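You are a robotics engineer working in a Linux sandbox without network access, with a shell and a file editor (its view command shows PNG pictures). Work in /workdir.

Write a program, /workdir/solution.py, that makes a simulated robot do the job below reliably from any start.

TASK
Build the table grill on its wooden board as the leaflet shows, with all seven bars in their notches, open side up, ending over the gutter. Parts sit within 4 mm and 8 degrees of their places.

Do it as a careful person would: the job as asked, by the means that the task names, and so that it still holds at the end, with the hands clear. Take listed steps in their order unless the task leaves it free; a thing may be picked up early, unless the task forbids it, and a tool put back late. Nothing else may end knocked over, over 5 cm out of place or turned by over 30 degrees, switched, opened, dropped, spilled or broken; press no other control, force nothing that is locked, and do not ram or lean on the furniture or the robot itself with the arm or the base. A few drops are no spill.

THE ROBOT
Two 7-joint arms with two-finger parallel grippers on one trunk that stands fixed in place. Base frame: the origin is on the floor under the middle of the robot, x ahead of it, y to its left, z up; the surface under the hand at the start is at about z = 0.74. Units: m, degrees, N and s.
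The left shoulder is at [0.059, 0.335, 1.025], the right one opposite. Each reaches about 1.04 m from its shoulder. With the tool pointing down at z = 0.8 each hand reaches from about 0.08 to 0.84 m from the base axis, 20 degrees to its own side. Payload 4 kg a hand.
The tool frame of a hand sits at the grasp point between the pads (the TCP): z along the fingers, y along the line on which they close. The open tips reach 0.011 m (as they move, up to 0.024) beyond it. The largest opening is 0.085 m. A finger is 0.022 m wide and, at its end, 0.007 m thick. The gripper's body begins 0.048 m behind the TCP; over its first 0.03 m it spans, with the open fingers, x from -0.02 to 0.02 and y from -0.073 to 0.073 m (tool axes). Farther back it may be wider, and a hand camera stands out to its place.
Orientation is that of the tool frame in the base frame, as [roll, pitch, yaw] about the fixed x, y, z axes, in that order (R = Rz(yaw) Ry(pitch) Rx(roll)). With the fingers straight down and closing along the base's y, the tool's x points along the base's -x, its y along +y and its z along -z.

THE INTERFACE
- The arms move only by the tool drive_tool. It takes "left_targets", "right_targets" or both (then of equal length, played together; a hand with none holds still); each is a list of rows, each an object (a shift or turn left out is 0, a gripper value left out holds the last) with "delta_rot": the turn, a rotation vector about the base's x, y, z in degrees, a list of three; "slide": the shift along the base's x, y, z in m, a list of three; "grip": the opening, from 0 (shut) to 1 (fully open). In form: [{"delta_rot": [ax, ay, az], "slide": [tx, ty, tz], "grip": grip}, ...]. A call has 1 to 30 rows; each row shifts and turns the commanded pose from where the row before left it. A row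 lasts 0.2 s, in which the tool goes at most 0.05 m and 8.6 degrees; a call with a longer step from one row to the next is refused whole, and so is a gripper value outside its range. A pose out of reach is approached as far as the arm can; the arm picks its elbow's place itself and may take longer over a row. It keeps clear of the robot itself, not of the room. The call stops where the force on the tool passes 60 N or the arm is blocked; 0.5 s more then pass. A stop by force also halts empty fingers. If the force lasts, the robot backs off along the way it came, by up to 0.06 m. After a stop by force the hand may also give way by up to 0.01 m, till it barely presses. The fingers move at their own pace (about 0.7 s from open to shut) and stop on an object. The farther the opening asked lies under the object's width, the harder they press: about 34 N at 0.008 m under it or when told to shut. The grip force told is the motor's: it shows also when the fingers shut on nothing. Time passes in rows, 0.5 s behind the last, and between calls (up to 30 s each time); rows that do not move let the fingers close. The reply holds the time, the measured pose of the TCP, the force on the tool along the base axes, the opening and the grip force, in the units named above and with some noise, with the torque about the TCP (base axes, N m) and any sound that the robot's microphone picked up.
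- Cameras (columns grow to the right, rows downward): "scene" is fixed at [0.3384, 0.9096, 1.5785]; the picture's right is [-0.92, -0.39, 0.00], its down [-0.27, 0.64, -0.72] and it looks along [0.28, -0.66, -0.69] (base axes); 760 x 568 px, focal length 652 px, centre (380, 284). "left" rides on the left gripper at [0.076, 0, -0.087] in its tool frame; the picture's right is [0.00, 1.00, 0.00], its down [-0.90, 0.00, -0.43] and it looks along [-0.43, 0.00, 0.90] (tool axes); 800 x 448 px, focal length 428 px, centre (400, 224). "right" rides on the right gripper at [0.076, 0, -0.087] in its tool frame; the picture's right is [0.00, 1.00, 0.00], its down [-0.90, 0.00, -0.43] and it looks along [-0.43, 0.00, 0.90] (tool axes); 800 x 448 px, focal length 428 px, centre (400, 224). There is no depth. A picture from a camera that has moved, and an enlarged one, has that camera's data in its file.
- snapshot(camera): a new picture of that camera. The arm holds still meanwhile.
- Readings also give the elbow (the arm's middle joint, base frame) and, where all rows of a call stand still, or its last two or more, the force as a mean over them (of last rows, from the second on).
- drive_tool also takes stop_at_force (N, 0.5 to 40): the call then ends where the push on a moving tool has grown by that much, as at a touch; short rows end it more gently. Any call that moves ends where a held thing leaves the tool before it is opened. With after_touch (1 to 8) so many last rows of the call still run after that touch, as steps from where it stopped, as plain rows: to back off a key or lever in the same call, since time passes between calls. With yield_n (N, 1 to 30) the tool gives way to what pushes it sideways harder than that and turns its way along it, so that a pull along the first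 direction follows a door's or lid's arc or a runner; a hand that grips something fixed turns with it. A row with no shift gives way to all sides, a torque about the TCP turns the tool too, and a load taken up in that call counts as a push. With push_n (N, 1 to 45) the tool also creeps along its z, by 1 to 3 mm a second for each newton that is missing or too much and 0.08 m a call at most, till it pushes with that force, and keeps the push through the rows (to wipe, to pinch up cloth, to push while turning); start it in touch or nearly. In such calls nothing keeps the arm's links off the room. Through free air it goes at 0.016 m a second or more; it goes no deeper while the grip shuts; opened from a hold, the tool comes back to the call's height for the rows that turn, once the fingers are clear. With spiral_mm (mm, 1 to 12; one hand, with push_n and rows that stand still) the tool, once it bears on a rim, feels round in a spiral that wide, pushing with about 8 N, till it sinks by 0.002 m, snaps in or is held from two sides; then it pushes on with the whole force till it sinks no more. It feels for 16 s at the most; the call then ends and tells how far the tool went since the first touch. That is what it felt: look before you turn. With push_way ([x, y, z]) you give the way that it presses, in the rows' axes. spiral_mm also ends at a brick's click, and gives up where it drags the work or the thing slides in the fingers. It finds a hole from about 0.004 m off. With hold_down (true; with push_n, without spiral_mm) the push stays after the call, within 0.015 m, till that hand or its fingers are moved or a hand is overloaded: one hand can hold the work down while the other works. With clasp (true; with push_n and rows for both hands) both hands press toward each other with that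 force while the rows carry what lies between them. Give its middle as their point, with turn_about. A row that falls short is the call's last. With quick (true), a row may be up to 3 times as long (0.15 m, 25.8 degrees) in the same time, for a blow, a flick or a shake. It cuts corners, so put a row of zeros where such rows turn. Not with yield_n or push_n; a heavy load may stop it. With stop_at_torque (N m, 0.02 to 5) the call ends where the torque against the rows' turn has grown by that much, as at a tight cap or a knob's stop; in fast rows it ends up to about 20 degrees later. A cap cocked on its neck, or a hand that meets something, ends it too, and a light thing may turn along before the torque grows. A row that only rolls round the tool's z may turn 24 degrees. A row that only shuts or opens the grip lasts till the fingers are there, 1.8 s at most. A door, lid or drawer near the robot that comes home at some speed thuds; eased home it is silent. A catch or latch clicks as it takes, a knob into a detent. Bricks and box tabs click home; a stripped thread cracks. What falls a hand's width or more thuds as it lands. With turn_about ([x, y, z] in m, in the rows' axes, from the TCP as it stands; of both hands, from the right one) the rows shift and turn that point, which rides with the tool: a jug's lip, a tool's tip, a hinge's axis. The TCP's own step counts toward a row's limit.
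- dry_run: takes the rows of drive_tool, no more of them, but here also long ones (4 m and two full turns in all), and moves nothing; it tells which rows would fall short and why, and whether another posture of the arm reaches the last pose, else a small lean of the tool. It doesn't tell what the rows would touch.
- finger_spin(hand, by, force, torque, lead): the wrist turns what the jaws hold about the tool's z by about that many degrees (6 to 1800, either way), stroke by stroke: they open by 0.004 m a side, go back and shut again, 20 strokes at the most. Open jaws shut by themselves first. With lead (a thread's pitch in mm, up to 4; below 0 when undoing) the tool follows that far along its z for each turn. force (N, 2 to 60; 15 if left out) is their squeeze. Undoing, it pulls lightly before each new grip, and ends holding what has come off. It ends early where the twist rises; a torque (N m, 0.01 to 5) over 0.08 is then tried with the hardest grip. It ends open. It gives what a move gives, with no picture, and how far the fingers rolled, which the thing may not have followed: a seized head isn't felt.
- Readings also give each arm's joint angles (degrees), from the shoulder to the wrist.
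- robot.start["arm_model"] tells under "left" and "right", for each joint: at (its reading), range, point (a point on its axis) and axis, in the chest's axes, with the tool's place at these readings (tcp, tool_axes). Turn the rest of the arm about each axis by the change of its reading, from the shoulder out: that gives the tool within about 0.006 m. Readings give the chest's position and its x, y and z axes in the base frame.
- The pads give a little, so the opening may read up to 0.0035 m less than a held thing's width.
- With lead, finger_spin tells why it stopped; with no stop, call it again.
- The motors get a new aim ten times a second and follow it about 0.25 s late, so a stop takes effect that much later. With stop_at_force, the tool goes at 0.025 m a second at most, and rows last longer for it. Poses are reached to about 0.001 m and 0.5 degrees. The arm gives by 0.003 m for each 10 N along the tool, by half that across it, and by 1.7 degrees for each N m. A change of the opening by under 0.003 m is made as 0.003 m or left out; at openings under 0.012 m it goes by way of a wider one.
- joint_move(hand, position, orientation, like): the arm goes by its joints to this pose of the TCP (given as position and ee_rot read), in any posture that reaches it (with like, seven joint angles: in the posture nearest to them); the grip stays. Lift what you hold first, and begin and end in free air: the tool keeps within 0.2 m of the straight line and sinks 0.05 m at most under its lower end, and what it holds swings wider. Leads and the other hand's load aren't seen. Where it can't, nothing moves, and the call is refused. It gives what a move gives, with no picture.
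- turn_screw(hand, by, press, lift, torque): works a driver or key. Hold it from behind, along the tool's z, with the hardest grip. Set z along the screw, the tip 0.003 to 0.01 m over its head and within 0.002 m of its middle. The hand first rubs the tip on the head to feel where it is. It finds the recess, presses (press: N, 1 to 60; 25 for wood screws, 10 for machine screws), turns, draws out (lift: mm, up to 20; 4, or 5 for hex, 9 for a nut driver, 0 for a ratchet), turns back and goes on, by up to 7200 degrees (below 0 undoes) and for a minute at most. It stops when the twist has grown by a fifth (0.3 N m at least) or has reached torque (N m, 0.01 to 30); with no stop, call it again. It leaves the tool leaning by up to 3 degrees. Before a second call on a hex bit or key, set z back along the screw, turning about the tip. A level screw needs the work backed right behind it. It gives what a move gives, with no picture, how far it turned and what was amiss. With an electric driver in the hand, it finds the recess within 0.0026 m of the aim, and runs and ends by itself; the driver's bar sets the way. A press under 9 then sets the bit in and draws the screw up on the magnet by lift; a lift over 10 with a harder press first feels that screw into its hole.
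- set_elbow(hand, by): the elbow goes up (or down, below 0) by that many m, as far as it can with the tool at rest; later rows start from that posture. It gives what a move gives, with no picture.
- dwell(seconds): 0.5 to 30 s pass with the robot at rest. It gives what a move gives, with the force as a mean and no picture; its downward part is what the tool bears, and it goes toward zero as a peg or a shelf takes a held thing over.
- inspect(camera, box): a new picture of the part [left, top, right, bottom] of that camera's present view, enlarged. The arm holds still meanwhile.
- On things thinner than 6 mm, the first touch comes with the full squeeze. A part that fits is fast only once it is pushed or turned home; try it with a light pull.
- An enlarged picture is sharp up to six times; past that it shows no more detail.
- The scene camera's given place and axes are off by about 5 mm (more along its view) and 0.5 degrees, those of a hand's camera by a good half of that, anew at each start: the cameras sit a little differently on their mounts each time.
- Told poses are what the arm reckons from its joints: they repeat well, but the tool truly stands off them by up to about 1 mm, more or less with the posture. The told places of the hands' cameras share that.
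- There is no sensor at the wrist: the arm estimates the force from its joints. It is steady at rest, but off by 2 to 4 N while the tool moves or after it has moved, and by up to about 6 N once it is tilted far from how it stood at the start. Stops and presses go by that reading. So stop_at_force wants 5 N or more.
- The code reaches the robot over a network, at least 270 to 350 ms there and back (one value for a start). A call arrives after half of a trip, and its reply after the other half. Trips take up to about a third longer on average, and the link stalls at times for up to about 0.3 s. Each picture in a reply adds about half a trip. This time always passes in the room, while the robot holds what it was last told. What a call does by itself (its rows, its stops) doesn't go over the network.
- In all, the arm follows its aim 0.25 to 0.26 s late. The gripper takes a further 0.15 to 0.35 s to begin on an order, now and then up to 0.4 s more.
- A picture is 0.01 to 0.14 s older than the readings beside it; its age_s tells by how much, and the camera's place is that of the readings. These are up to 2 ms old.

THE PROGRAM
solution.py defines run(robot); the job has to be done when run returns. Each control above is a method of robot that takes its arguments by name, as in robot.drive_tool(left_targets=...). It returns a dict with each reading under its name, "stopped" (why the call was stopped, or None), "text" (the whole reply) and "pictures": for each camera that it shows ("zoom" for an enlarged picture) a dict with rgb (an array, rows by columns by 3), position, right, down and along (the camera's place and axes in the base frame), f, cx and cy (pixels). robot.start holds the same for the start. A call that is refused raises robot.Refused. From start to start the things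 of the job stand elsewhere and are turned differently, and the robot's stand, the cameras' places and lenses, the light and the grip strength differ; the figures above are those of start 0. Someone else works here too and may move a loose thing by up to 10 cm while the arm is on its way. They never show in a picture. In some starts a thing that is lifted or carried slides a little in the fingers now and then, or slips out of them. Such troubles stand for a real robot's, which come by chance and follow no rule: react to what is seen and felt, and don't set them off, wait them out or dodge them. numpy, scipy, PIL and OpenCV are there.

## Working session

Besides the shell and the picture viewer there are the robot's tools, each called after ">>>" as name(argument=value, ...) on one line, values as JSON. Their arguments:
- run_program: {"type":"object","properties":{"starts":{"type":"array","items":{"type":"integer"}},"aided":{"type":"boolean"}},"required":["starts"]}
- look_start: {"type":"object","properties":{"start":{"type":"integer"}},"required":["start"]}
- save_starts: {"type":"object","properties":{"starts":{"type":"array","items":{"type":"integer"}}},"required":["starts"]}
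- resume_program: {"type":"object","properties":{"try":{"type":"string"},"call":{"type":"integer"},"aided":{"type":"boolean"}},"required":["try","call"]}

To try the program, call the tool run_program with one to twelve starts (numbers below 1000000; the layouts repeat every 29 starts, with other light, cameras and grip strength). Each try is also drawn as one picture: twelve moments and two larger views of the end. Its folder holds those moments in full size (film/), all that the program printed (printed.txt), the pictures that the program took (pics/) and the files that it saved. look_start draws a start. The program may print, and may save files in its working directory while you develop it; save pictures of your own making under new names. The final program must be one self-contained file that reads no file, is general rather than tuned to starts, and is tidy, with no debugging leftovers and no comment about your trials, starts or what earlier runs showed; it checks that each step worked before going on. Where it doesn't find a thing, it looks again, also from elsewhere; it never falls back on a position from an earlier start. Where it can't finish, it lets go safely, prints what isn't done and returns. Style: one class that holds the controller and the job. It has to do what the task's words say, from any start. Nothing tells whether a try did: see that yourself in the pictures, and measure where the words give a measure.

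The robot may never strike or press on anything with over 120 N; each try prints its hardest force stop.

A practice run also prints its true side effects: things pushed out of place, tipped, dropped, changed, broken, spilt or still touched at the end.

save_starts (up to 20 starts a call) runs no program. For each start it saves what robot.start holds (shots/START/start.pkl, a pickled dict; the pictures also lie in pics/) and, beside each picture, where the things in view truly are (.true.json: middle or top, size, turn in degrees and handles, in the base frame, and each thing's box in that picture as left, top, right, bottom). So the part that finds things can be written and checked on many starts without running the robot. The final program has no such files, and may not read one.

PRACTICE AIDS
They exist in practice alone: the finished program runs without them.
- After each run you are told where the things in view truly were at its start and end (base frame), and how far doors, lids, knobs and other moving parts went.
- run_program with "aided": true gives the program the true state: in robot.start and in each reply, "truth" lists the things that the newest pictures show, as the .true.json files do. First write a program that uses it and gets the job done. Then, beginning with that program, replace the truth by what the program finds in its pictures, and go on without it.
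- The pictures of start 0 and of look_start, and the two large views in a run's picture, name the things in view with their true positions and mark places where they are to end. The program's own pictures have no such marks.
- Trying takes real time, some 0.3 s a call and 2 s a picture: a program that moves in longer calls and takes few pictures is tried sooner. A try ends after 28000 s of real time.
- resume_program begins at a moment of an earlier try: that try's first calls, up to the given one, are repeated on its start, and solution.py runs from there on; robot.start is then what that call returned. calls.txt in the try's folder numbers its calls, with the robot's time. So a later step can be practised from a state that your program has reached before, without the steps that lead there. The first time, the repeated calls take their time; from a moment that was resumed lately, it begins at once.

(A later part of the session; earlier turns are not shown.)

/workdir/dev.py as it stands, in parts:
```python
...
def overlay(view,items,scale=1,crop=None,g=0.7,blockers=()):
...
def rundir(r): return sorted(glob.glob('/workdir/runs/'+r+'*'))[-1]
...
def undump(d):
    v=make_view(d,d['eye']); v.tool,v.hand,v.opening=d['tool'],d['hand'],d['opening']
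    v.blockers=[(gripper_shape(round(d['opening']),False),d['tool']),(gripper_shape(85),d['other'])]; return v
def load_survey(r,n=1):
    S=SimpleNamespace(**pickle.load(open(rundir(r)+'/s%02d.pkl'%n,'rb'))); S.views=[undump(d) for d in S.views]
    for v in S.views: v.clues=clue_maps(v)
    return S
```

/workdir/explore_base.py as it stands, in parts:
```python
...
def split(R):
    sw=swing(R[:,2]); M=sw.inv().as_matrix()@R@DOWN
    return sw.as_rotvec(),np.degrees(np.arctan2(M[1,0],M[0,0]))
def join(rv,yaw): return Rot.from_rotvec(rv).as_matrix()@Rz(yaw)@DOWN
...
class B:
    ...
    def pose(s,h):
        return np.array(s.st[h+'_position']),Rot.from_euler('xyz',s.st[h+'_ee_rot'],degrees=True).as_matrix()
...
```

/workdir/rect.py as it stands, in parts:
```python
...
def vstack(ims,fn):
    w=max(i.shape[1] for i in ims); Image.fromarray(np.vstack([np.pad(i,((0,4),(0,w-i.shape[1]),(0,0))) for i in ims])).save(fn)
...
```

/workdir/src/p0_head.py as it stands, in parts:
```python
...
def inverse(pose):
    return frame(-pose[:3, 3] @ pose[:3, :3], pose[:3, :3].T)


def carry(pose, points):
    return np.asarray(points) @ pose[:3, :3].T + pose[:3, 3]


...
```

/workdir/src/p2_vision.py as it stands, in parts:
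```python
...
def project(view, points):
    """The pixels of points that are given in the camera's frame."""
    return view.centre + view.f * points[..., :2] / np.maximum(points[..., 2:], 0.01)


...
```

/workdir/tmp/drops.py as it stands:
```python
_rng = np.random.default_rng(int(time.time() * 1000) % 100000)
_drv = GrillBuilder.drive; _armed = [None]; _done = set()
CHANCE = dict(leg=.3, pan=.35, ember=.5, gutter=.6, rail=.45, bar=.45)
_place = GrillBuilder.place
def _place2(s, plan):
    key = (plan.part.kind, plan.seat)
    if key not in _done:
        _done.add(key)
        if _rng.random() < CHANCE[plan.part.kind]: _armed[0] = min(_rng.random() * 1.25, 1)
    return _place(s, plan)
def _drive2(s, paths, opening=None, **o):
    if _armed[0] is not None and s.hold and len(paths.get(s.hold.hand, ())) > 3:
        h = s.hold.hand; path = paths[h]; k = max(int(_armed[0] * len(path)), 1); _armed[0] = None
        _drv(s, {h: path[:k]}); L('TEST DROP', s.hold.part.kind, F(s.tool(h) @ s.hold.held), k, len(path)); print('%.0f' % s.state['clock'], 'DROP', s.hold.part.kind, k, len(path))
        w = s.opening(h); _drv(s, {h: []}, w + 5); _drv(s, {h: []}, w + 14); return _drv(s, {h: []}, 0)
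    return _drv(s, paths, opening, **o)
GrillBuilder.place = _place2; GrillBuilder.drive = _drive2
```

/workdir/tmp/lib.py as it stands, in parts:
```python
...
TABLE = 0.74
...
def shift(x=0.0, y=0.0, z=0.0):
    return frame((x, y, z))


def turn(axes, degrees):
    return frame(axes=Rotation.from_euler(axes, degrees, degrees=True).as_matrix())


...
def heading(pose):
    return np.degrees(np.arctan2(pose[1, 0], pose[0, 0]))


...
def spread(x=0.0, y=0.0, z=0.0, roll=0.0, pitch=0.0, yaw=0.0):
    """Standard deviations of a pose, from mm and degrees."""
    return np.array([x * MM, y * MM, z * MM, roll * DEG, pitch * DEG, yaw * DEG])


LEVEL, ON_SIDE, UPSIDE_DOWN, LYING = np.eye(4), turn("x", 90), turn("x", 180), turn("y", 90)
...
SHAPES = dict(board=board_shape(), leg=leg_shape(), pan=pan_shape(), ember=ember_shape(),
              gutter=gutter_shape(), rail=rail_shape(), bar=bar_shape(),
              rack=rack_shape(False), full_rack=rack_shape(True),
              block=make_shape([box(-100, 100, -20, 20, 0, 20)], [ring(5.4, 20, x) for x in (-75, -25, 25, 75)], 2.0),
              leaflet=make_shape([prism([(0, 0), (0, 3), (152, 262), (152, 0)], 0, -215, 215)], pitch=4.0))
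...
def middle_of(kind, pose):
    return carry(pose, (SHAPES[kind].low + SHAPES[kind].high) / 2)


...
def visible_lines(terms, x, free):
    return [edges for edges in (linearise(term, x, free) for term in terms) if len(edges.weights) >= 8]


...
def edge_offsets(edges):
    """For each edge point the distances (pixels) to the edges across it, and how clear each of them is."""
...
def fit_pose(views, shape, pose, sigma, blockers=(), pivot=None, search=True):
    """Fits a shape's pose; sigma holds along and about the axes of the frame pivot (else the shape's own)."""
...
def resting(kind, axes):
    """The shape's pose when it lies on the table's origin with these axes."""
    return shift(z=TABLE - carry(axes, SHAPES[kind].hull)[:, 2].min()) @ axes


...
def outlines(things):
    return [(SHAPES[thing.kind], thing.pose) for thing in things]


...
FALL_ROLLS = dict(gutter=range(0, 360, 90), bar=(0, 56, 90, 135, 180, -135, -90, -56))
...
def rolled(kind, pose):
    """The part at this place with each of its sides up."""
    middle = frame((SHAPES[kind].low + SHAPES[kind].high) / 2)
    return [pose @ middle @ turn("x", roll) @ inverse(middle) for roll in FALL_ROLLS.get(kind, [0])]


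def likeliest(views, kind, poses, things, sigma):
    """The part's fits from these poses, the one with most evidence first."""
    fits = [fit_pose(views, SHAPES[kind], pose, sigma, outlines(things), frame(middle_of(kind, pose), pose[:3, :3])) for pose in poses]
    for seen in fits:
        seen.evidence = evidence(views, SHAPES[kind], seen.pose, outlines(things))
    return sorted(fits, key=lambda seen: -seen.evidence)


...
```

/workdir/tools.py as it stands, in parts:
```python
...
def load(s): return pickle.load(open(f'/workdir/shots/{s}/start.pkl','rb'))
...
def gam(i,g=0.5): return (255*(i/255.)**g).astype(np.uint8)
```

```bash
cd /workdir; for s in 58 60 61 63 64 69; do echo "== $s"; grep -E "HUNT#|RIVAL|TEST DROP" runs/017_start$s/log.txt | cut -c1-175 | head -14; done
```

```text
== 58
 337.3   RIVAL own 264 353@-86 341@180 262@90
 378.7     HUNT#35 gutter ev 893 q 0.81 w 0.73 [816.2 -42.7 747.9|92.1 -0.1 -88.4] TRUE(-0 -0 2 h-7) around [806.15 -43.4  755.41] cpu 7.6
 443.9     HUNT#36 gutter ev 881 q 0.75 w 0.63 [816.3 -42.9 748.5|-93.9 0.8 91.4] TRUE(-0 0 2 h-10) around [806.17 -42.97 755.41] cpu 7.7
 506.9     HUNT#37 gutter ev 895 q 0.78 w 0.62 [796.2 -45.3 746.8|86.6 0.7 91.4] TRUE(-0 2 3 h-10) around [806.34 -43.13 755.41] cpu 7.4
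 575.3     HUNT#38 gutter ev 919 q 0.78 w 0.75 [806.2 -43.1 757.3|-176.7 -1.3 -88.8] TRUE(-1 0 3 h-6) around [806.21 -45.01 755.41] cpu 7.9
 640.0     HUNT#39 gutter ev 998 q 0.83 w 0.78 [816.3 -43.2 748.3|-92.9 0.8 91.4] TRUE(-0 0 2 h-10) around [806.79 -43.32 760.05] cpu 8.2
 705.5     HUNT#40 gutter ev 867 q 0.77 w 0.66 [796.2 -47.0 746.7|86.8 -0.4 91.6] TRUE(-0 4 3 h-8) around [806.31 -43.46 760.55] cpu 7.6
 769.1     HUNT#41 gutter ev 968 q 0.80 w 0.73 [806.1 -43.5 757.3|-177.2 -0.8 -88.6] TRUE(-1 1 3 h-4) around [806.17 -46.68 755.41] cpu 8.0
== 60
 101.8    TEST DROP leg [647.2 91.7 833.5|0.1 0.0 -134.4] 11 11
 140.5     HUNT#7 leg ev 50 q 0.50 w 0.42 [648.4 93.1 783.5|-0.2 0.1 -89.5] TRUE(1 -0 0 h-0) around [647.96  91.59 755.7 ] cpu 3.5
 224.8    TEST DROP leg [505.6 31.5 830.6|0.0 0.5 162.3] 9 11
 270.6     HUNT#14 leg ev 62 q 0.48 w 0.47 [506.1 30.6 795.9|0.5 0.7 0.0] TRUE(-0 -1 0 h-0) around [506.41  31.51 759.76] cpu 2.8
 297.9     HUNT#15 leg ev 71 q 0.51 w 0.48 [506.4 30.6 796.0|0.2 0.2 0.0] TRUE(-0 -1 0 h-0) around [506.41  31.51 759.37] cpu 2.6
 378.1   RIVAL own 494 550@87 486@-171 397@62
 476.0    TEST DROP ember [491.0 364.6 919.4|0.0 0.1 59.4] 12 37
 517.5     HUNT#28 ember ev 1211 q 0.69 w 0.54 [490.1 365.5 740.3|-0.7 -0.2 60.7] TRUE(0 -1 -0 h-2) around [490.98 364.72 740.  ] cpu 5.5
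 556.3     HUNT#29 bar ev -291 q 0.29 w 0.05 [667.2 -56.6 809.8|47.1 -1.7 91.0] TRUE(-32 -202 -67 h-8) around [588.77 -12.94 807.49] cpu 14.3
 607.4     HUNT#30 ember ev 1073 q 0.66 w 0.50 [490.3 365.6 739.7|-0.2 -0.2 60.6] TRUE(-0 -1 0 h-1) around [489.99 365.57 740.  ] cpu 6.2
 687.3   RIVAL own 198 254@-180 227@-86 222@90
 736.9     HUNT#37 gutter ev 669 q 0.71 w 0.64 [750.1 -8.4 750.0|-92.5 0.2 95.1] TRUE(-0 -1 0 h-7) around [720.58  -7.72 742.35] cpu 7.7
 781.6   RIVAL own 242 319@-91 278@88 219@-179
 826.5     HUNT#39 gutter ev 672 q 0.71 w 0.67 [749.2 -8.7 747.9|-87.0 -0.6 95.1] TRUE(1 -0 2 h-9) around [741.06  -7.81 740.  ] cpu 8.1
== 61
 112.0    TEST DROP leg [679.2 126.6 825.9|0.1 0.0 116.7] 3 4
 153.7     HUNT#7 leg ev 109 q 0.53 w 0.47 [676.3 170.6 749.4|1.5 89.3 97.8] TRUE(1 -2 1 h-0) around [679.26 126.91 749.72] cpu 3.7
 185.3     HUNT#8 leg ev -48 q 0.57 w 0.53 [676.3 170.8 749.2|11.3 89.4 107.4] TRUE(1 -2 1 h-0) around [679.26 126.91 750.99] cpu 3.3
 225.3     HUNT#9 leg ev 131 q 0.57 w 0.53 [676.5 170.6 750.0|7.7 89.1 103.0] TRUE(0 -2 0 h-1) around [676.27 170.65 741.57] cpu 3.3
 253.7     HUNT#10 leg ev 0 q 0.00 w 0.00 [560.3 -114.0 784.0|0.0 0.0 -89.5] TRUE(120 1 0 h0) around [676.27 170.65 743.75] cpu 3.1
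 293.9     HUNT#11 leg ev 125 q 0.57 w 0.51 [676.5 170.5 749.3|-8.6 89.6 87.8] TRUE(0 -1 1 h-0) around [676.54 170.64 741.57] cpu 3.4
 320.3     HUNT#12 leg ev 0 q 0.00 w 0.00 [560.0 -113.9 784.0|0.0 0.0 -89.4] TRUE(120 1 0 h0) around [676.54 170.64 743.67] cpu 3.1
 452.9     HUNT#23 leg ev -37 q 0.23 w 0.12 [611.9 280.2 750.3|-2.2 85.8 70.6] TRUE(66 -184 34 h42) around [676.54 170.64 741.57] cpu 3.2
 506.1     HUNT#24 leg ev -30 q 0.31 w 0.14 [596.6 266.5 760.5|-12.6 49.4 150.9] TRUE(81 -171 23 h17) around [676.54 170.64 741.57] cpu 3.1
 557.7     HUNT#25 leg ev -16 q 0.37 w 0.12 [590.1 269.8 744.9|10.9 89.4 165.1] TRUE(88 -174 39 h45) around [676.54 170.64 741.97] cpu 3.3
 609.8     HUNT#26 leg ev -44 q 0.33 w 0.11 [621.3 284.5 738.1|-0.0 86.6 71.1] TRUE(57 -188 46 h43) around [676.54 170.64 741.57] cpu 3.2
 661.6     HUNT#27 leg ev -93 q 0.09 w 0.06 [712.5 291.0 769.6|-5.2 -6.6 0.6] TRUE(-34 -195 14 h-0) around [676.54 170.64 741.57] cpu 3.4
 714.0     HUNT#28 leg ev -63 q 0.37 w 0.27 [589.3 264.2 774.1|-0.1 80.3 170.3] TRUE(89 -168 10 h39) around [676.54 170.64 741.57] cpu 3.4
 768.3     HUNT#29 leg ev -52 q 0.34 w 0.19 [591.0 272.2 759.1|164.1 86.0 -32.2] TRUE(87 -176 25 h42) around [676.54 170.64 741.92] cpu 3.3
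== 63
  62.4    TEST DROP leg [663.9 -110.9 822.4|-0.1 0.0 -153.8] 2 4
 103.8     HUNT#2 leg ev 79 q 0.52 w 0.49 [661.9 -109.9 771.6|0.1 0.1 0.0] TRUE(0 1 0 h-0) around [ 663.3  -110.17  746.42] cpu 3.1
== 64
 109.0    TEST DROP leg [718.8 -104.7 833.2|-0.1 -0.3 -140.1] 3 7
 153.6     HUNT#7 leg ev 103 q 0.58 w 0.55 [719.3 -105.0 772.3|-0.2 -0.1 0.0] TRUE(-0 0 -0 h-0) around [ 718.85 -104.88  747.22] cpu 3.7
 233.4    TEST DROP leg [627.7 149.3 834.2|0.0 0.2 140.7] 8 11
 272.1     HUNT#14 leg ev 103 q 0.55 w 0.48 [628.2 149.0 795.3|0.4 0.1 0.0] TRUE(1 -0 1 h-0) around [627.35 150.36 752.94] cpu 3.0
 346.6    TEST DROP leg [649.3 -53.7 834.7|0.0 0.1 105.5] 17 17
 389.3     HUNT#21 leg ev 100 q 0.59 w 0.54 [650.4 -53.3 783.6|-0.0 -0.2 0.0] TRUE(-0 0 0 h-0) around [649.19 -53.47 755.47] cpu 3.6
 421.7   RIVAL own 268 428@-87 403@177 388@86
 460.0     HUNT#23 gutter ev 970 q 0.83 w 0.81 [849.8 9.3 758.8|-175.9 -0.0 -93.2] TRUE(0 -0 1 h-2) around [850.39  10.72 740.  ] cpu 7.2
 549.6    TEST DROP ember [545.9 300.5 793.7|-0.2 0.1 -94.9] 1 16
 588.0     HUNT#30 gutter ev 700 q 0.72 w 0.68 [860.5 9.3 748.8|-93.2 0.2 86.5] TRUE(1 -1 2 h-8) around [850.51   9.25 740.  ] cpu 8.0
 610.2     HUNT#31 ember ev 1216 q 0.69 w 0.55 [544.8 299.4 740.5|-0.4 -0.0 86.3] TRUE(1 -0 -1 h-1) around [545.95 300.15 740.  ] cpu 6.1
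 712.9     HUNT#37 gutter ev 735 q 0.73 w 0.70 [860.5 9.1 748.9|-93.8 -0.4 86.5] TRUE(0 -1 2 h-8) around [850.5    9.89 740.  ] cpu 7.9
 776.4     HUNT#38 gutter ev 737 q 0.75 w 0.69 [859.2 9.2 748.4|87.3 -0.2 -93.4] TRUE(2 -1 1 h-8) around [850.5    9.69 740.  ] cpu 7.6
 835.7     HUNT#39 gutter ev 665 q 0.73 w 0.57 [859.4 9.7 747.7|88.2 -0.4 -93.6] TRUE(2 -1 2 h-8) around [849.27   9.82 740.68] cpu 7.7
== 69
  64.2    TEST DROP leg [661.6 -120.3 832.2|-0.3 0.0 153.3] 8 9
 111.2     HUNT#2 leg ev 112 q 0.57 w 0.55 [660.6 -119.9 795.6|0.3 -0.1 -0.0] TRUE(0 1 0 h-0) around [ 661.46 -120.49  758.44] cpu 3.5
 313.9   RIVAL own 267 370@88 362@179 350@-85
 357.0     HUNT#24 gutter ev 957 q 0.79 w 0.56 [764.0 0.8 747.3|-86.4 0.3 89.9] TRUE(1 -1 2 h-8) around [754.99  -1.08 745.65] cpu 7.3
 460.3    TEST DROP ember [637.9 -10.5 889.5|-0.2 -0.3 -90.5] 14 16
 506.3     HUNT#31 gutter ev 458 q 0.71 w 0.60 [765.5 0.8 752.2|-88.1 0.7 90.2] TRUE(-0 -1 -3 h-9) around [753.97   0.79 754.97] cpu 7.4
 533.3     HUNT#32 ember ev 1112 q 0.74 w 0.65 [635.5 -11.7 807.4|-0.7 -0.0 89.2] TRUE(-0 1 -0 h-1) around [637.91 -10.34 807.49] cpu 8.0
 597.0     HUNT#33 gutter ev 478 q 0.70 w 0.51 [765.5 3.6 747.2|-88.3 0.5 90.0] TRUE(-0 -4 2 h-8) around [755.49   0.79 753.88] cpu 8.0
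 659.9     HUNT#34 gutter ev 530 q 0.71 w 0.66 [747.0 0.7 747.2|83.0 0.6 89.9] TRUE(-2 -1 2 h-10) around [755.48   3.57 755.08] cpu 7.9
 725.7     HUNT#35 gutter ev 437 q 0.70 w 0.63 [756.0 0.5 760.2|178.6 -0.4 89.7] TRUE(-1 -1 -0 h-2) around [756.91   0.73 754.  ] cpu 8.2
 788.1     HUNT#36 gutter ev 479 q 0.72 w 0.66 [756.1 1.0 759.3|-178.3 0.3 90.2] TRUE(-1 -1 1 h-2) around [756.26   0.52 754.39] cpu 8.2
 851.5     HUNT#37 gutter ev 557 q 0.77 w 0.69 [756.2 1.0 759.7|-175.7 0.3 89.8] TRUE(-0 -1 0 h-3) around [755.77   0.92 753.88] cpu 7.8
 914.9     HUNT#38 gutter ev 467 q 0.69 w 0.38 [765.1 1.9 748.5|-86.7 -0.1 89.9] TRUE(-0 -2 1 h-7) around [755.42   0.92 755.08] cpu 8.6
```

```bash
cd /workdir && ./lg 017 63 120 170 230 | tail -14
```

```text
 150 MISFIT leg True [-0.3 0.8 0.4|-0.2 -0.2 -75.1]
 153.6 drive r [692.8 -53.3 800.8|179.7 -9.7 19.5] w 30.8 F [ 2.8 -0.3 0.9] 
 156.1 drive r [692.6 -53.3 858.8|179.7 -9.8 19.5] n7 err (-0.2 0 -2|0 -0.1 0) w 31.2 F [ 2.4 1.2 -0.2] 
 156.1 fit#7 leg free q 0.53 w 0.46 base 0.78 (-0.3 0.6 -0.1|0.2 0.2 0) TRUE(-0 1 0 h-0)
 156.1 MISFIT leg True [-0.3 0.6 -0.1|0.2 0.2 0]
 156.1 PLAN leg cost 0 seat 1 part [645.1 249.5 772|0 0 0.2] take left [645.1 249.5 790.4|180 0 -89.8] 19 39 put left [676.7 156.1 802.4|180 0 -55.4] 31 meet False held [0 0 18.4|180 0 180] cpu 0
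 156.1 PICK
 156.1 PARK
 161.2 drive r [623.1 -160.4 994.2|-164.1 -4.7 -27.5] n17 err (85.1 138.7 -157.8|-23.5 -16 55.1) w 84.8 F [ 3.5 -1.5 1.6] q [ 47 71 114 79 88 -114 -176] SHORT:clock: 161.2
 164 drive r [621.9 -161.4 996.3|-163.9 -4.4 -27.6] n9 err (83.9 137.7 -155.7|-23.1 -15.9 55) w 84.8 F [ 1.9 -0.7 2.1] q [ 48 69 112 79 90 -112 -175] SHORT:clock: 164
 166.5 drive r [620.3 -161.5 997.2|-163.9 -4.4 -28.1] n9 err (82.3 137.6 -154.8|-23.2 -15.8 54.5) w 84.8 F [2.7 1.7 1.9] q [ 49 66 107 79 95 -108 -176] SHORT:clock: 166.5
 167.8 TROUBLE in travel : the right hand does not get to its place
 167.8 BACK_OFF
 167.8 SURVEY
```

```bash
cd /workdir && awk '$1>60 && $1<150' runs/017_start63/log.txt | grep -E "drive r|HUNT|PLAN|PICK|PLACE|SURVEY" | sed -E 's/err \([^)]*\)//; s/F \[[^]]*\]//' | cut -c1-150 | head -40; grep -n "set_elbow\|joint_move" runs/017_start63/calls.txt | head
```

```text
  60.9   drive r [647.6 -140.2 820.1|-179.7 -10.1 29.4] n4  w 18.4     
  60.9  PLACE
  62.4    drive r [662.3 -111.7 840.6|-179.9 -10.0 26.2] n2  w 18.4     
  63.8    drive r [661.8 -110.9 841.1|-179.9 -10.0 26.3]  w 23.2     
  65.3    drive r [661.8 -111.0 841.0|-179.9 -10.0 26.3]  w 32.0     
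  69.4   drive r [662.5 -111.3 901.8|-179.9 -10.0 26.3] n7  w 0.0     
  69.4   SURVEY
  73.3     drive r [589.2 -139.7 1054.1|-179.9 -0.1 -0.2] n6  w 85.2     
  76.9     drive r [720.2 -119.6 1055.6|179.9 -31.7 0.3] n5  w 85.2     
  81.4     drive r [720.4 -421.2 1054.3|-179.9 -32.1 -0.2] n9  w 85.2   q [-29  32 -32  75  19  45  -4]  
  85.1     drive r [590.4 -419.9 1055.2|180.0 -0.4 0.0] n5  w 85.2     
  85.1    HUNT
  93.9      drive r [674.7 -96.6 976.6|177.7 -13.3 20.4] n10  w 85.2   q [  9  45 -30  59  27  68 -16]  
  96.7      drive r [592.3 -49.1 958.3|155.0 -19.8 49.0] n5  w 85.2     
  99.9      drive r [561.0 -176.0 942.3|172.9 -48.6 45.4] n5  w 85.2     
 103.8      drive r [686.3 -210.2 952.5|-153.2 -26.8 26.8] n5  w 85.2     
 103.8     HUNT#2 leg ev 79 q 0.52 w 0.49 [661.9 -109.9 771.6|0.1 0.1 0.0] TRUE(0 1 0 h-0) around [ 663.3  -110.17  746.42] cpu 3.1
 103.8  PLAN leg cost 0.2 seat 3 part [661.9 -109.9 771.6|0.1 0.1 0.0] take right [662.0 -111.7 789.8|-179.9 -10.1 90.0] 19 39 put right [691.5 -53.1 
 103.8  PICK
 122.3    drive r [656.2 -140.7 901.3|-179.8 -25.4 80.2] n7  w 85.2     
 124.7    drive r [662.0 -110.9 860.3|180.0 -10.3 89.8] n3  w 45.2     
 127.0   drive r [661.9 -111.2 860.4|179.8 -9.9 89.8]  w 39.2     
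 129.5   drive r [662.7 -112.1 829.2|-179.8 -10.3 89.8] n7  w 39.2  10    
 132.2   drive r [663.1 -111.0 788.7|180.0 -10.0 90.1] n8  w 39.2  10    
 133.6   drive r [663.1 -111.1 788.9|179.7 -9.5 90.2]  w 18.8     
 135.5   drive r [663.1 -111.0 819.5|179.8 -9.6 90.2] n4  w 18.8     
 135.5  PLACE
 139.2    drive r [691.6 -52.3 850.7|179.8 -10.2 20.0] n13  w 18.8   q [  41   58   42   58  141  -65 -164]  
 143.7   drive r [692.6 -54.5 816.1|179.7 -9.7 19.5] n8  w 18.8  10    
 146.8    drive r [692.4 -53.6 815.8|179.7 -9.7 19.5] n1  w 18.8     
76:76 162.7 s set_elbow
78:78 165.4 s set_elbow
80:80 167.8 s set_elbow
82:82 173.6 s set_elbow
86:86 178.6 s set_elbow
90:90 186.1 s set_elbow
97:97 207.1 s set_elbow
99:99 209.4 s set_elbow
101:101 211.7 s set_elbow
103:103 216.3 s set_elbow
```

```bash
cd /workdir && cat > tmp/t23.py <<'E'
from dev import *
def load_hunt(r,n,p='h'):
    H=SimpleNamespace(**pickle.load(open(rundir(r)+'/%s%03d.pkl'%(p,n),'rb'))); H.views=[undump(d) for d in H.views]; return H
if __name__=='__main__':
    rows=[]
    for r,n in [a.split(':') for a in sys.argv[1:]]:
        H=load_hunt(r,int(n)); c=middle_of(H.kind,H.result.pose); row=[]
        for v in H.views:
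            p=project(v,carry(inverse(v.eye),c)); x0=int(np.clip(p[0]-190,0,420)); y0=int(np.clip(p[1]-150,0,148))
            row.append(gam(v.rgb,.75)[y0:y0+300,x0:x0+380])
        rows.append(np.hstack(row))
    cv2.imwrite('tmp/m1.png',np.vstack(rows)[...,::-1])
E
./py tmp/t23.py 017_start58:35 017_start64:23 017_start60:37
```

```text
(no output)
```

View /workdir/tmp/m1.png

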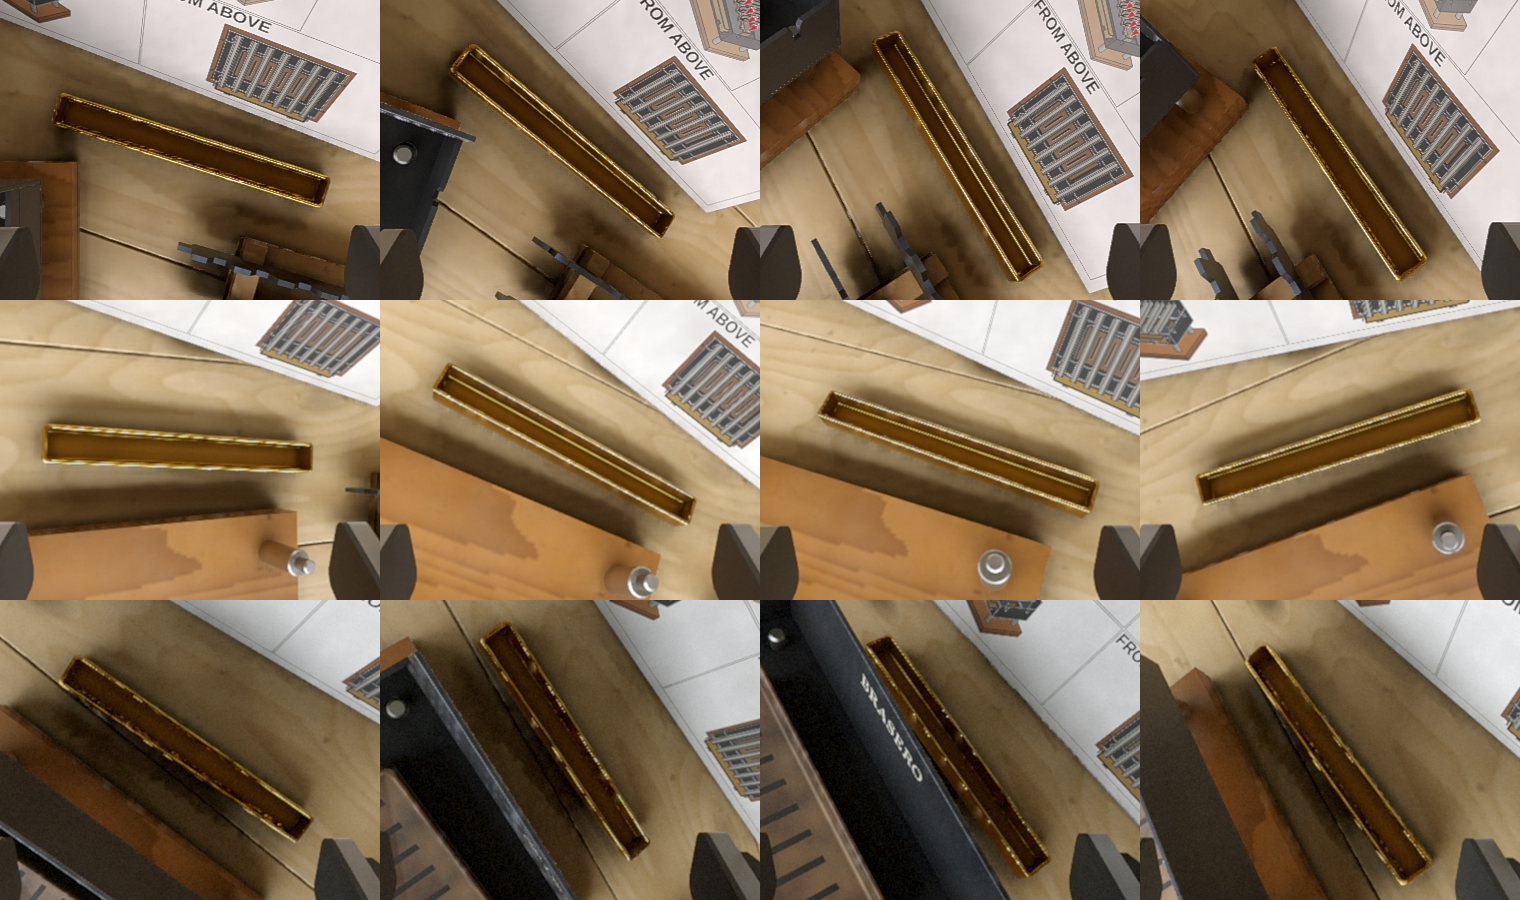

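```bash
cd /workdir && python3 - <<'E'
import re,glob,numpy as np
Q=[]
for f in sorted(glob.glob('runs/01[567]_start*/log.txt')):
    q=[(float(l.split()[0]),l.split()[2],[int(x) for x in re.search(r' q \[(.*?)\]',l)[1].split()],l) for l in open(f) if re.search(r'drive .* q \[',l)]
    if not q: continue
    a=np.array([x[2] for x in q]); Q+=q
    print(f[5:16],'q6 min',a[:,5].min(),'n<15',(a[:,5]<15).sum(),'of',len(a),'q2 min',a[:,1].min(),'q3',a[:,2].min(),a[:,2].max(),'q5',a[:,4].min(),a[:,4].max(),'short',open(f).read().count('SHORT'))
for h,y in (('l',420),('r',-420)):
    n=0
    for t,hh,q,l in Q:
        m=re.search(r'\[(\S+) (\S+) (\S+)\|',l)
        if hh==h and abs(float(m[1])-590)<5 and abs(float(m[2])-y)<5 and n<4: print(h,m[0],q); n+=1
E
cat > tmp/t24.py <<'E'
from t23 import *
import lib
def ev2(views,shape,pose,blockers):
    terms=[(v,shape,lambda x,seen=inverse(v.eye)@pose:seen,blockers) for v in views]; A=B=C=0
    for e in visible_lines(terms,np.zeros(1),[0]):
        v=e.view; offs,clear=edge_offsets(e)
        belief=clear*np.exp(-.5*(offs/(1.3*e.noise[:,None]))**2); k=belief.argmax(1); r=np.arange(len(k)); b=belief[r,k]; o=offs[r,k]
        spots=e.pixels+o[:,None]*e.normals
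        from scipy.spatial import cKDTree
        # multiplicity: other matched points on the same picture edge
        t=cKDTree(spots); n=np.zeros(len(spots)); R=6
        for i,js in enumerate(t.query_ball_point(spots,R)):
            js=np.array(js); d=spots[js]-spots[i]; same=(np.abs(d@e.normals[i])<0.8)&(np.abs(e.normals[js]@e.normals[i])>.9)&(b[js]>.1)
            n[i]=max(same.sum(),1)
        length=np.minimum(2*R/n,1.5*e.scale)
        A+=(length*b).sum(); B+=(e.weights*(1-b)*1.5*e.scale).sum()
    return A,B
for f in sorted(glob.glob('runs/017*/[uh]0*.pkl')):
    H=pickle.load(open(f,'rb'))
    if H['kind'] not in('gutter','bar') or int(f[-7:-4])>37: continue
    V=[undump(d) for d in H['views']]; k=H['kind']; P=H['pose'] if 'pose' in H else H['result'].pose
    c=middle_of(k,P); P=shift(c[0],c[1])@turn('z',heading(P))@resting(k,LEVEL)
    P=fit_pose(V,SHAPES[k],P,spread(2,2,1,1,.3,1),outlines(H['things'])).pose
    out=[]
    for roll,p in zip(FALL_ROLLS[k],rolled(k,P)):
        p=shift(z=TABLE-carry(p,SHAPES[k].hull)[:,2].min())@p
        s=likeliest(V,k,[p],H['things'],spread(1,2,1,2,.5,.5))[0]
        out.append('%d: %.0f q%.2f A%.0f B%.0f'%(roll,s.evidence,s.quality,*ev2(V,SHAPES[k],s.pose,outlines(H['things']))))
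    print(f[14:-4],' | '.join(out))
E
cd /workdir && PYTHONPATH=tmp ./py tmp/t24.py; cat py
```

```text
015_start10 q6 min 27 n<15 0 of 74 q2 min 13 q3 -49 50 q5 -39 40 short 0
015_start12 q6 min 26 n<15 0 of 121 q2 min 13 q3 -44 31 q5 -35 33 short 0
015_start2/ q6 min -30 n<15 2 of 92 q2 min 18 q3 -40 76 q5 -40 35 short 0
015_start3/ q6 min -30 n<15 2 of 94 q2 min 15 q3 -50 48 q5 -40 47 short 0
015_start4/ q6 min 19 n<15 0 of 90 q2 min 18 q3 -54 39 q5 -41 43 short 0
015_start5/ q6 min 22 n<15 0 of 26 q2 min 14 q3 -30 55 q5 -38 14 short 0
015_start8/ q6 min 24 n<15 0 of 112 q2 min 17 q3 -36 48 q5 -40 41 short 0
015_start9/ q6 min 33 n<15 0 of 98 q2 min 14 q3 -47 32 q5 -35 34 short 0
016_start29 q6 min 16 n<15 0 of 57 q2 min 15 q3 -53 45 q5 -40 45 short 0
016_start31 q6 min 45 n<15 0 of 3 q2 min 31 q3 -29 10 q5 -5 16 short 0
016_start32 q6 min -32 n<15 2 of 74 q2 min 14 q3 -48 54 q5 -42 39 short 0
016_start34 q6 min 22 n<15 0 of 101 q2 min 14 q3 -43 68 q5 -39 38 short 0
016_start35 q6 min 22 n<15 0 of 57 q2 min 21 q3 -32 28 q5 -42 18 short 0
016_start36 q6 min 26 n<15 0 of 66 q2 min 14 q3 -48 66 q5 -41 47 short 0
016_start38 q6 min 30 n<15 0 of 63 q2 min 14 q3 -43 37 q5 -42 40 short 0
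016_start40 q6 min 28 n<15 0 of 96 q2 min 16 q3 -64 48 q5 -40 40 short 0
017_start58 q6 min 24 n<15 0 of 69 q2 min 15 q3 -40 52 q5 -61 49 short 0
017_start60 q6 min 6 n<15 2 of 115 q2 min 14 q3 -77 51 q5 -42 76 short 0
017_start61 q6 min 10 n<15 1 of 63 q2 min 15 q3 -62 44 q5 -46 25 short 0
017_start63 q6 min -118 n<15 21 of 41 q2 min 20 q3 -42 114 q5 -49 141 short 27
017_start64 q6 min 16 n<15 0 of 92 q2 min 21 q3 -50 29 q5 -43 36 short 0
017_start69 q6 min 20 n<15 0 of 73 q2 min 16 q3 -41 65 q5 -48 43 short 0
l [589.3 421.3 1055.3| [-24, 35, -28, 60, 16, 89, 0]
l [590.0 420.2 1054.6| [-8, 32, 3, 61, -2, 87, 11]
l [590.1 419.1 1054.0| [-6, 32, 8, 62, -4, 87, 13]
l [589.4 420.7 1053.5| [-14, 33, -9, 61, 5, 87, 7]
#!/bin/bash
cd /workdir; OMP_NUM_THREADS=1 OPENBLAS_NUM_THREADS=1 PYTHONPATH=/workdir:$PYTHONPATH exec python3 "$@"Traceback (most recent call last):
  File "/workdir/tmp/t24.py", line 1, in <module>
    from t23 import *
  File "/workdir/tmp/t23.py", line 1, in <module>
    from dev import *
  File "/workdir/dev.py", line 2, in <module>
    from tools import *
  File "/workdir/tools.py", line 1, in <module>
    import pickle, json, numpy as np, cv2, glob, os
ModuleNotFoundError: No module named 'cv2'
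```

```bash
cd /workdir && ./py tmp/t24.py; for r in 015_start2 015_start3 016_start32; do grep -n -B3 -A2 -E "q \[( *-?[0-9]+){5} +-[0-9]+ " runs/$r/log.txt | sed -E 's/err \([^)]*\)//; s/F \[[^]]*\]//' | cut -c1-130 | head -8; done
```

```text
58/h035 0: 770 q0.75 A1976 B1484 | 90: 885 q0.82 A1782 B1337 | 180: 871 q0.77 A1738 B1739 | 270: 884 q0.78 A1769 B1479
58/h036 0: 743 q0.76 A1982 B1445 | 90: 733 q0.71 A1750 B1562 | 180: 853 q0.75 A1751 B1774 | 270: 863 q0.75 A1793 B1595
58/h037 0: 663 q0.70 A1892 B1598 | 90: 885 q0.76 A2061 B1349 | 180: 760 q0.70 A1723 B1760 | 270: 832 q0.77 A1872 B1378
58/u034 0: 262 q0.77 A1030 B557 | 90: 256 q0.73 A1059 B701 | 180: 349 q0.77 A1166 B789 | 270: 286 q0.76 A972 B759
60/h029 0: 0 q0.00 A0 B0 | 56: 0 q0.00 A0 B0 | 90: 0 q0.00 A0 B0 | 135: 0 q0.00 A0 B0 | 180: 0 q0.00 A0 B0 | -135: 0 q0.00 A0 B0 | -90: 0 q0.00 A0 B0 | -56: 0 q0.00 A0 B0
60/h037 0: 562 q0.69 A1397 B2091 | 90: 600 q0.67 A1468 B2270 | 180: 666 q0.67 A1462 B2420 | 270: 667 q0.70 A1639 B2133
60/u021 0: 521 q0.68 A1998 B2371 | 56: 288 q0.48 A1051 B3166 | 90: 559 q0.47 A986 B2541 | 135: 388 q0.53 A1091 B2458 | 180: 423 q0.42 A1051 B3178 | -135: 157 q0.44 A801 B3104 | -90: 237 q0.36 A661 B2632 | -56: 347 q0.52 A1048 B2975
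60/u036 0: 197 q0.81 A745 B826 | 90: 225 q0.74 A700 B907 | 180: 254 q0.82 A905 B978 | 270: 173 q0.78 A594 B889
64/h023 0: 790 q0.83 A2058 B1234 | 90: 842 q0.80 A1970 B1732 | 180: 920 q0.83 A1827 B1550 | 270: 789 q0.79 A1731 B1484
64/h030 0: 538 q0.69 A1504 B1666 | 90: 599 q0.69 A1507 B1913 | 180: 652 q0.68 A1516 B2193 | 270: 630 q0.70 A1469 B2010
64/h037 0: 504 q0.71 A1443 B1741 | 90: 624 q0.70 A1415 B1998 | 180: 613 q0.68 A1479 B2284 | 270: 711 q0.72 A1611 B2068
64/u022 0: 356 q0.83 A1226 B809 | 90: 393 q0.83 A1341 B567 | 180: 406 q0.83 A1157 B971 | 270: 434 q0.86 A1321 B769
69/h024 0: 751 q0.78 A2135 B1158 | 90: 777 q0.77 A1685 B1641 | 180: 906 q0.78 A1997 B1580 | 270: 932 q0.79 A1986 B1585
69/h031 0: 341 q0.72 A996 B1142 | 90: 478 q0.75 A1127 B1413 | 180: 460 q0.72 A1102 B1486 | 270: 499 q0.69 A1131 B1553
69/h033 0: 327 q0.70 A1014 B1126 | 90: 380 q0.63 A1045 B1541 | 180: 436 q0.68 A1136 B1465 | 270: 384 q0.66 A1001 B1555
69/h034 0: 472 q0.79 A1185 B1209 | 90: 441 q0.69 A1077 B1434 | 180: 555 q0.78 A1073 B1434 | 270: 480 q0.71 A1078 B1577
69/h035 0: 324 q0.68 A946 B1444 | 90: 465 q0.73 A1064 B1482 | 180: 480 q0.70 A1134 B1679 | 270: 457 q0.66 A1153 B1568
69/h036 0: 365 q0.72 A1097 B1134 | 90: 398 q0.67 A1095 B1470 | 180: 477 q0.71 A1107 B1494 | 270: 461 q0.70 A1110 B1552
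69/h037 0: 538 q0.81 A1312 B1079 | 90: 398 q0.69 A990 B1532 | 180: 612 q0.78 A1099 B1349 | 270: 502 q0.70 A1028 B1554
69/u023 0: 268 q0.89 A1083 B291 | 90: 374 q0.82 A1135 B806 | 180: 363 q0.88 A1176 B657 | 270: 266 q0.84 A1017 B599
2-   0.0   SURVEY
3-   2.5    drive l [451.2 87.5 1053.4|-180.0 0.0 -180.0]  w 20.3     
4-   2.5    drive r [474.1 -266.3 1078.9|-179.8 0.0 179.9]  w 19.9     
5:  10.3     drive l [589.3 420.6 1056.0|-179.8 0.0 -0.2] n26  w 85.0   q [  1  32  22  62 -11  88  18]  
6-  10.3     drive r [591.5 -138.8 1055.6|180.0 0.0 -0.2] n26  w 85.0   q [ 10  38 -22  52  14  91 -28]  
7-  13.7     drive l [719.1 419.8 1054.9|179.9 -31.9 0.3] n5  w 85.0     
--
34-  21.4  PLAN leg cost 0.0 seat 3 part [649.2 -211.5 772.0|0.0 0.0 0.1] take right [649.2 -211.5 790.4|180.0 0.0 0.1] 19 39 put 
2-   0.0   SURVEY
3-   2.2    drive l [526.0 136.4 984.6|180.0 0.0 180.0]  w 19.8     
4-   2.2    drive r [488.8 -238.8 1057.2|180.0 0.1 179.9]  w 19.8     
5:  10.3     drive l [591.0 420.0 1054.7|179.9 0.2 -0.4] n26  w 84.8   q [-5 32  9 61 -5 87 14]  
6-  10.3     drive r [590.2 -139.4 1053.7|-179.9 0.3 0.0] n26  w 85.1   q [ 12  38 -18  53  11  91 -26]  
7-  14.0     drive l [720.1 419.6 1055.5|180.0 -32.3 0.3] n5  w 84.8     
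--
34-  22.1  PLAN leg cost 0.0 seat 3 part [473.2 -115.3 772.0|0.0 0.0 0.2] take right [473.2 -115.3 790.4|180.0 0.0 0.2] 19 39 put 
2-   0.0   SURVEY
3-   2.2    drive l [516.2 171.4 1001.5|180.0 0.1 180.0]  w 20.0     
4-   2.2    drive r [413.8 -200.6 1075.7|179.9 0.0 179.8]  w 20.0     
5:  10.2     drive l [588.9 421.0 1056.6|-179.8 0.0 -0.1] n26  w 85.3   q [-7 32  6 61 -3 87 12]  
6-  10.2     drive r [590.7 -140.7 1054.8|-179.9 0.2 0.0] n26  w 85.3   q [ 14  37 -12  53   7  91 -24]  
7-  13.8     drive l [719.5 420.3 1055.7|-179.9 -32.1 0.0] n5  w 85.3     
--
34-  22.4  PLAN leg cost 0.1 seat 3 part [473.4 -115.2 772.0|0.0 0.0 -0.5] take right [473.4 -117.0 790.2|180.0 -10.0 89.5] 19 39 
```

```bash
cd /workdir && python3 - <<'E'
import re
for r in ('015_start2','015_start3','016_start32','017_start60'):
    L=open(f'runs/{r}/log.txt').read().split('\n')
    for i,l in enumerate(L):
        m=re.search(r'drive (.) .* q \[(.*?)\]',l)
        if m and int(m[2].split()[5])<12:
            print(r)
            prev=[x for x in L[:i] if 'drive '+m[1] in x][-1:]; nxt=[x for x in L[i+1:] if 'drive '+m[1] in x and ' q [' in x][:1]
            for x in prev+[l]+nxt: print('  ',re.sub(r'F \[.*?\]|err \(.*?\)','',x)[:130])
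E
```

```text
015_start2
    238.8   drive l [735.4 1.8 797.3|-180.0 -40.3 -87.9] n4  w 26.1     
    244.5    drive l [606.0 179.6 796.9|179.9 -40.0 0.1] n23  w 26.1   q [ 24  43   1 120 -36 -25  15]  
    248.0   drive l [606.6 180.1 767.8|180.0 -40.3 0.1] n12  w 26.1  7 STOP stopped in row 1 q [ 22  47  -2 120 -33 -30  12]  
015_start2
    244.5    drive l [606.0 179.6 796.9|179.9 -40.0 0.1] n23  w 26.1   q [ 24  43   1 120 -36 -25  15]  
    248.0   drive l [606.6 180.1 767.8|180.0 -40.3 0.1] n12  w 26.1  7 STOP stopped in row 1 q [ 22  47  -2 120 -33 -30  12]  
    285.4    drive l [654.5 364.8 978.7|-179.7 -25.3 60.0] n12  w 84.6   q [ 44  52  76  77 -35  66 -36]  
015_start3
    255.5   drive l [759.3 -17.0 797.0|180.0 -40.0 -80.0] n4  w 25.9     
    261.0    drive l [605.5 190.0 796.7|-179.9 -39.9 0.2] n22  w 25.9   q [ 24  42   3 121 -32 -24  11]  
    264.3   drive l [606.1 190.1 766.6|180.0 -40.1 -0.1] n11  w 25.9  7  q [ 21  47  -1 121 -30 -30  10]  
015_start3
    261.0    drive l [605.5 190.0 796.7|-179.9 -39.9 0.2] n22  w 25.9   q [ 24  42   3 121 -32 -24  11]  
    264.3   drive l [606.1 190.1 766.6|180.0 -40.1 -0.1] n11  w 25.9  7  q [ 21  47  -1 121 -30 -30  10]  
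    302.8     drive l [532.4 337.1 1151.2|164.0 23.0 83.9] n15  w 85.1   q [ 12  17  44  78 -40  90 -57]  
016_start32
    246.1   drive l [759.0 -16.9 796.3|180.0 -40.0 -80.0] n4  w 26.0     
    251.7    drive l [606.3 190.0 797.5|179.8 -39.8 -0.2] n22  w 26.0   q [ 18  42  -4 121 -37 -26  19]  
    255.2   drive l [607.0 190.9 766.9|180.0 -40.2 0.3] n12  w 26.0  7  q [ 18  48  -6 121 -34 -32  16]  
016_start32
    251.7    drive l [606.3 190.0 797.5|179.8 -39.8 -0.2] n22  w 26.0   q [ 18  42  -4 121 -37 -26  19]  
    255.2   drive l [607.0 190.9 766.9|180.0 -40.2 0.3] n12  w 26.0  7  q [ 18  48  -6 121 -34 -32  16]  
    277.3     drive l [532.3 337.8 1152.2|164.0 22.8 83.6] n15  w 84.8   q [ 18  18  53  78 -42  92 -54]  
017_start60
   1164.0     drive r [540.4 -329.8 1055.5|-180.0 -0.2 0.0] n5  w 85.3     
   1173.1      drive r [616.7 -8.5 936.2|-179.8 -49.4 -0.3] n11  w 85.3   q [ 77  44  51 104   9   7 -56]  
   1217.0     drive r [528.5 -358.4 1152.9|-168.6 23.8 -85.5] n19  w 85.3   q [-11  18  15  71 -31  92 -64]  
017_start60
   1259.3     drive r [540.5 -509.8 1055.1|179.7 -0.2 0.1] n5  w 85.3     
   1268.8      drive r [644.8 -82.8 938.1|162.3 -44.4 72.6] n13  w 85.3   q [-18  41 -43 104 -17   6  74]  
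   1315.2     drive r [529.6 -358.6 1151.1|-169.3 23.8 -85.6] n22  w 85.3   q [ -5  19  24  71 -33  94 -62]  
```

```bash
cd /workdir && ls runs/017_start61/s0*; grep -E "thing (leg|block|board)" runs/017_start61/log.txt | cut -c1-90 | head -14; cat > tmp/t25.py <<'E'
from dev import *
S1=load_survey('017_start61',1); S=load_survey('017_start61',2)
leg=[t for t in S1.things if t.kind=='leg' and abs(t.pose[0,3]-.501)<.01][0]
ims=[]
for SS in (S1,S):
  row=[]
  for v in SS.views:
    p=project(v,carry(inverse(v.eye),leg.pose[:3,3]))
    if 0<p[0]<800 and 0<p[1]<448:
        im=overlay(v,outlines(SS.things),2); x0=int(np.clip(2*p[0]-250,0,1100)); y0=int(np.clip(2*p[1]-200,0,496)); row.append(im[y0:y0+400,x0:x0+500])
  row=(row+[np.zeros((400,500,3),np.uint8)]*3)[:3]; ims.append(np.hstack(row))
  r=fit_pose(SS.views,SHAPES['leg'],leg.pose,spread(2,2),outlines([t for t in SS.things if np.linalg.norm((t.pose-leg.pose)[:3,3])>.01])); print(r.quality,r.weakest)
cv2.imwrite('tmp/m1.png',np.vstack(ims)[...,::-1])
E
./py tmp/t25.py
```

```text
runs/017_start61/s01.pkl
runs/017_start61/s02.pkl
runs/017_start61/s03.pkl
runs/017_start61/s04.pkl
runs/017_start61/s05.pkl
runs/017_start61/s06.pkl
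runs/017_start61/s07.pkl
  22.2     thing board [618.9 -8.4 740.0|0.0 0.0 -89.5] None 0.61
  22.2     thing block [463.1 1.1 740.0|0.0 0.0 90.0] None 0.63
  22.2     thing leg [472.8 -114.6 772.0|0.0 0.0 -0.1] None 0.50
  22.2     thing leg [493.4 130.1 772.0|0.0 0.0 -0.1] None 0.44
  22.2     thing leg [684.3 216.8 772.0|0.0 0.0 -0.0] None 0.42
  22.2     thing leg [501.0 13.5 772.0|0.0 0.0 0.3] None 0.22
 320.3     thing board [618.9 -8.3 740.0|0.0 0.0 -89.4] None 0.61
 320.3     thing leg [680.0 -112.7 784.0|0.0 0.0 -89.4] 3 0.50
 320.3     thing leg [676.5 170.5 749.3|-8.6 89.6 87.8] None 1.00
 320.3     thing block [463.8 1.5 740.0|0.0 0.0 90.1] None 0.54
 320.3     thing leg [493.4 130.3 772.0|0.0 0.0 0.1] None 0.42
 557.7     thing board [619.1 -8.2 740.0|0.0 0.0 -89.4] None 0.61
 557.7     thing leg [680.2 -112.6 784.0|0.0 0.0 -89.4] 3 0.50
 557.7     thing leg [560.2 -113.8 784.0|0.0 0.0 -89.4] 2 1.00
0.6859582104802948 0.6819849905304275
0.5931677323573523 0.5681862493430347
```

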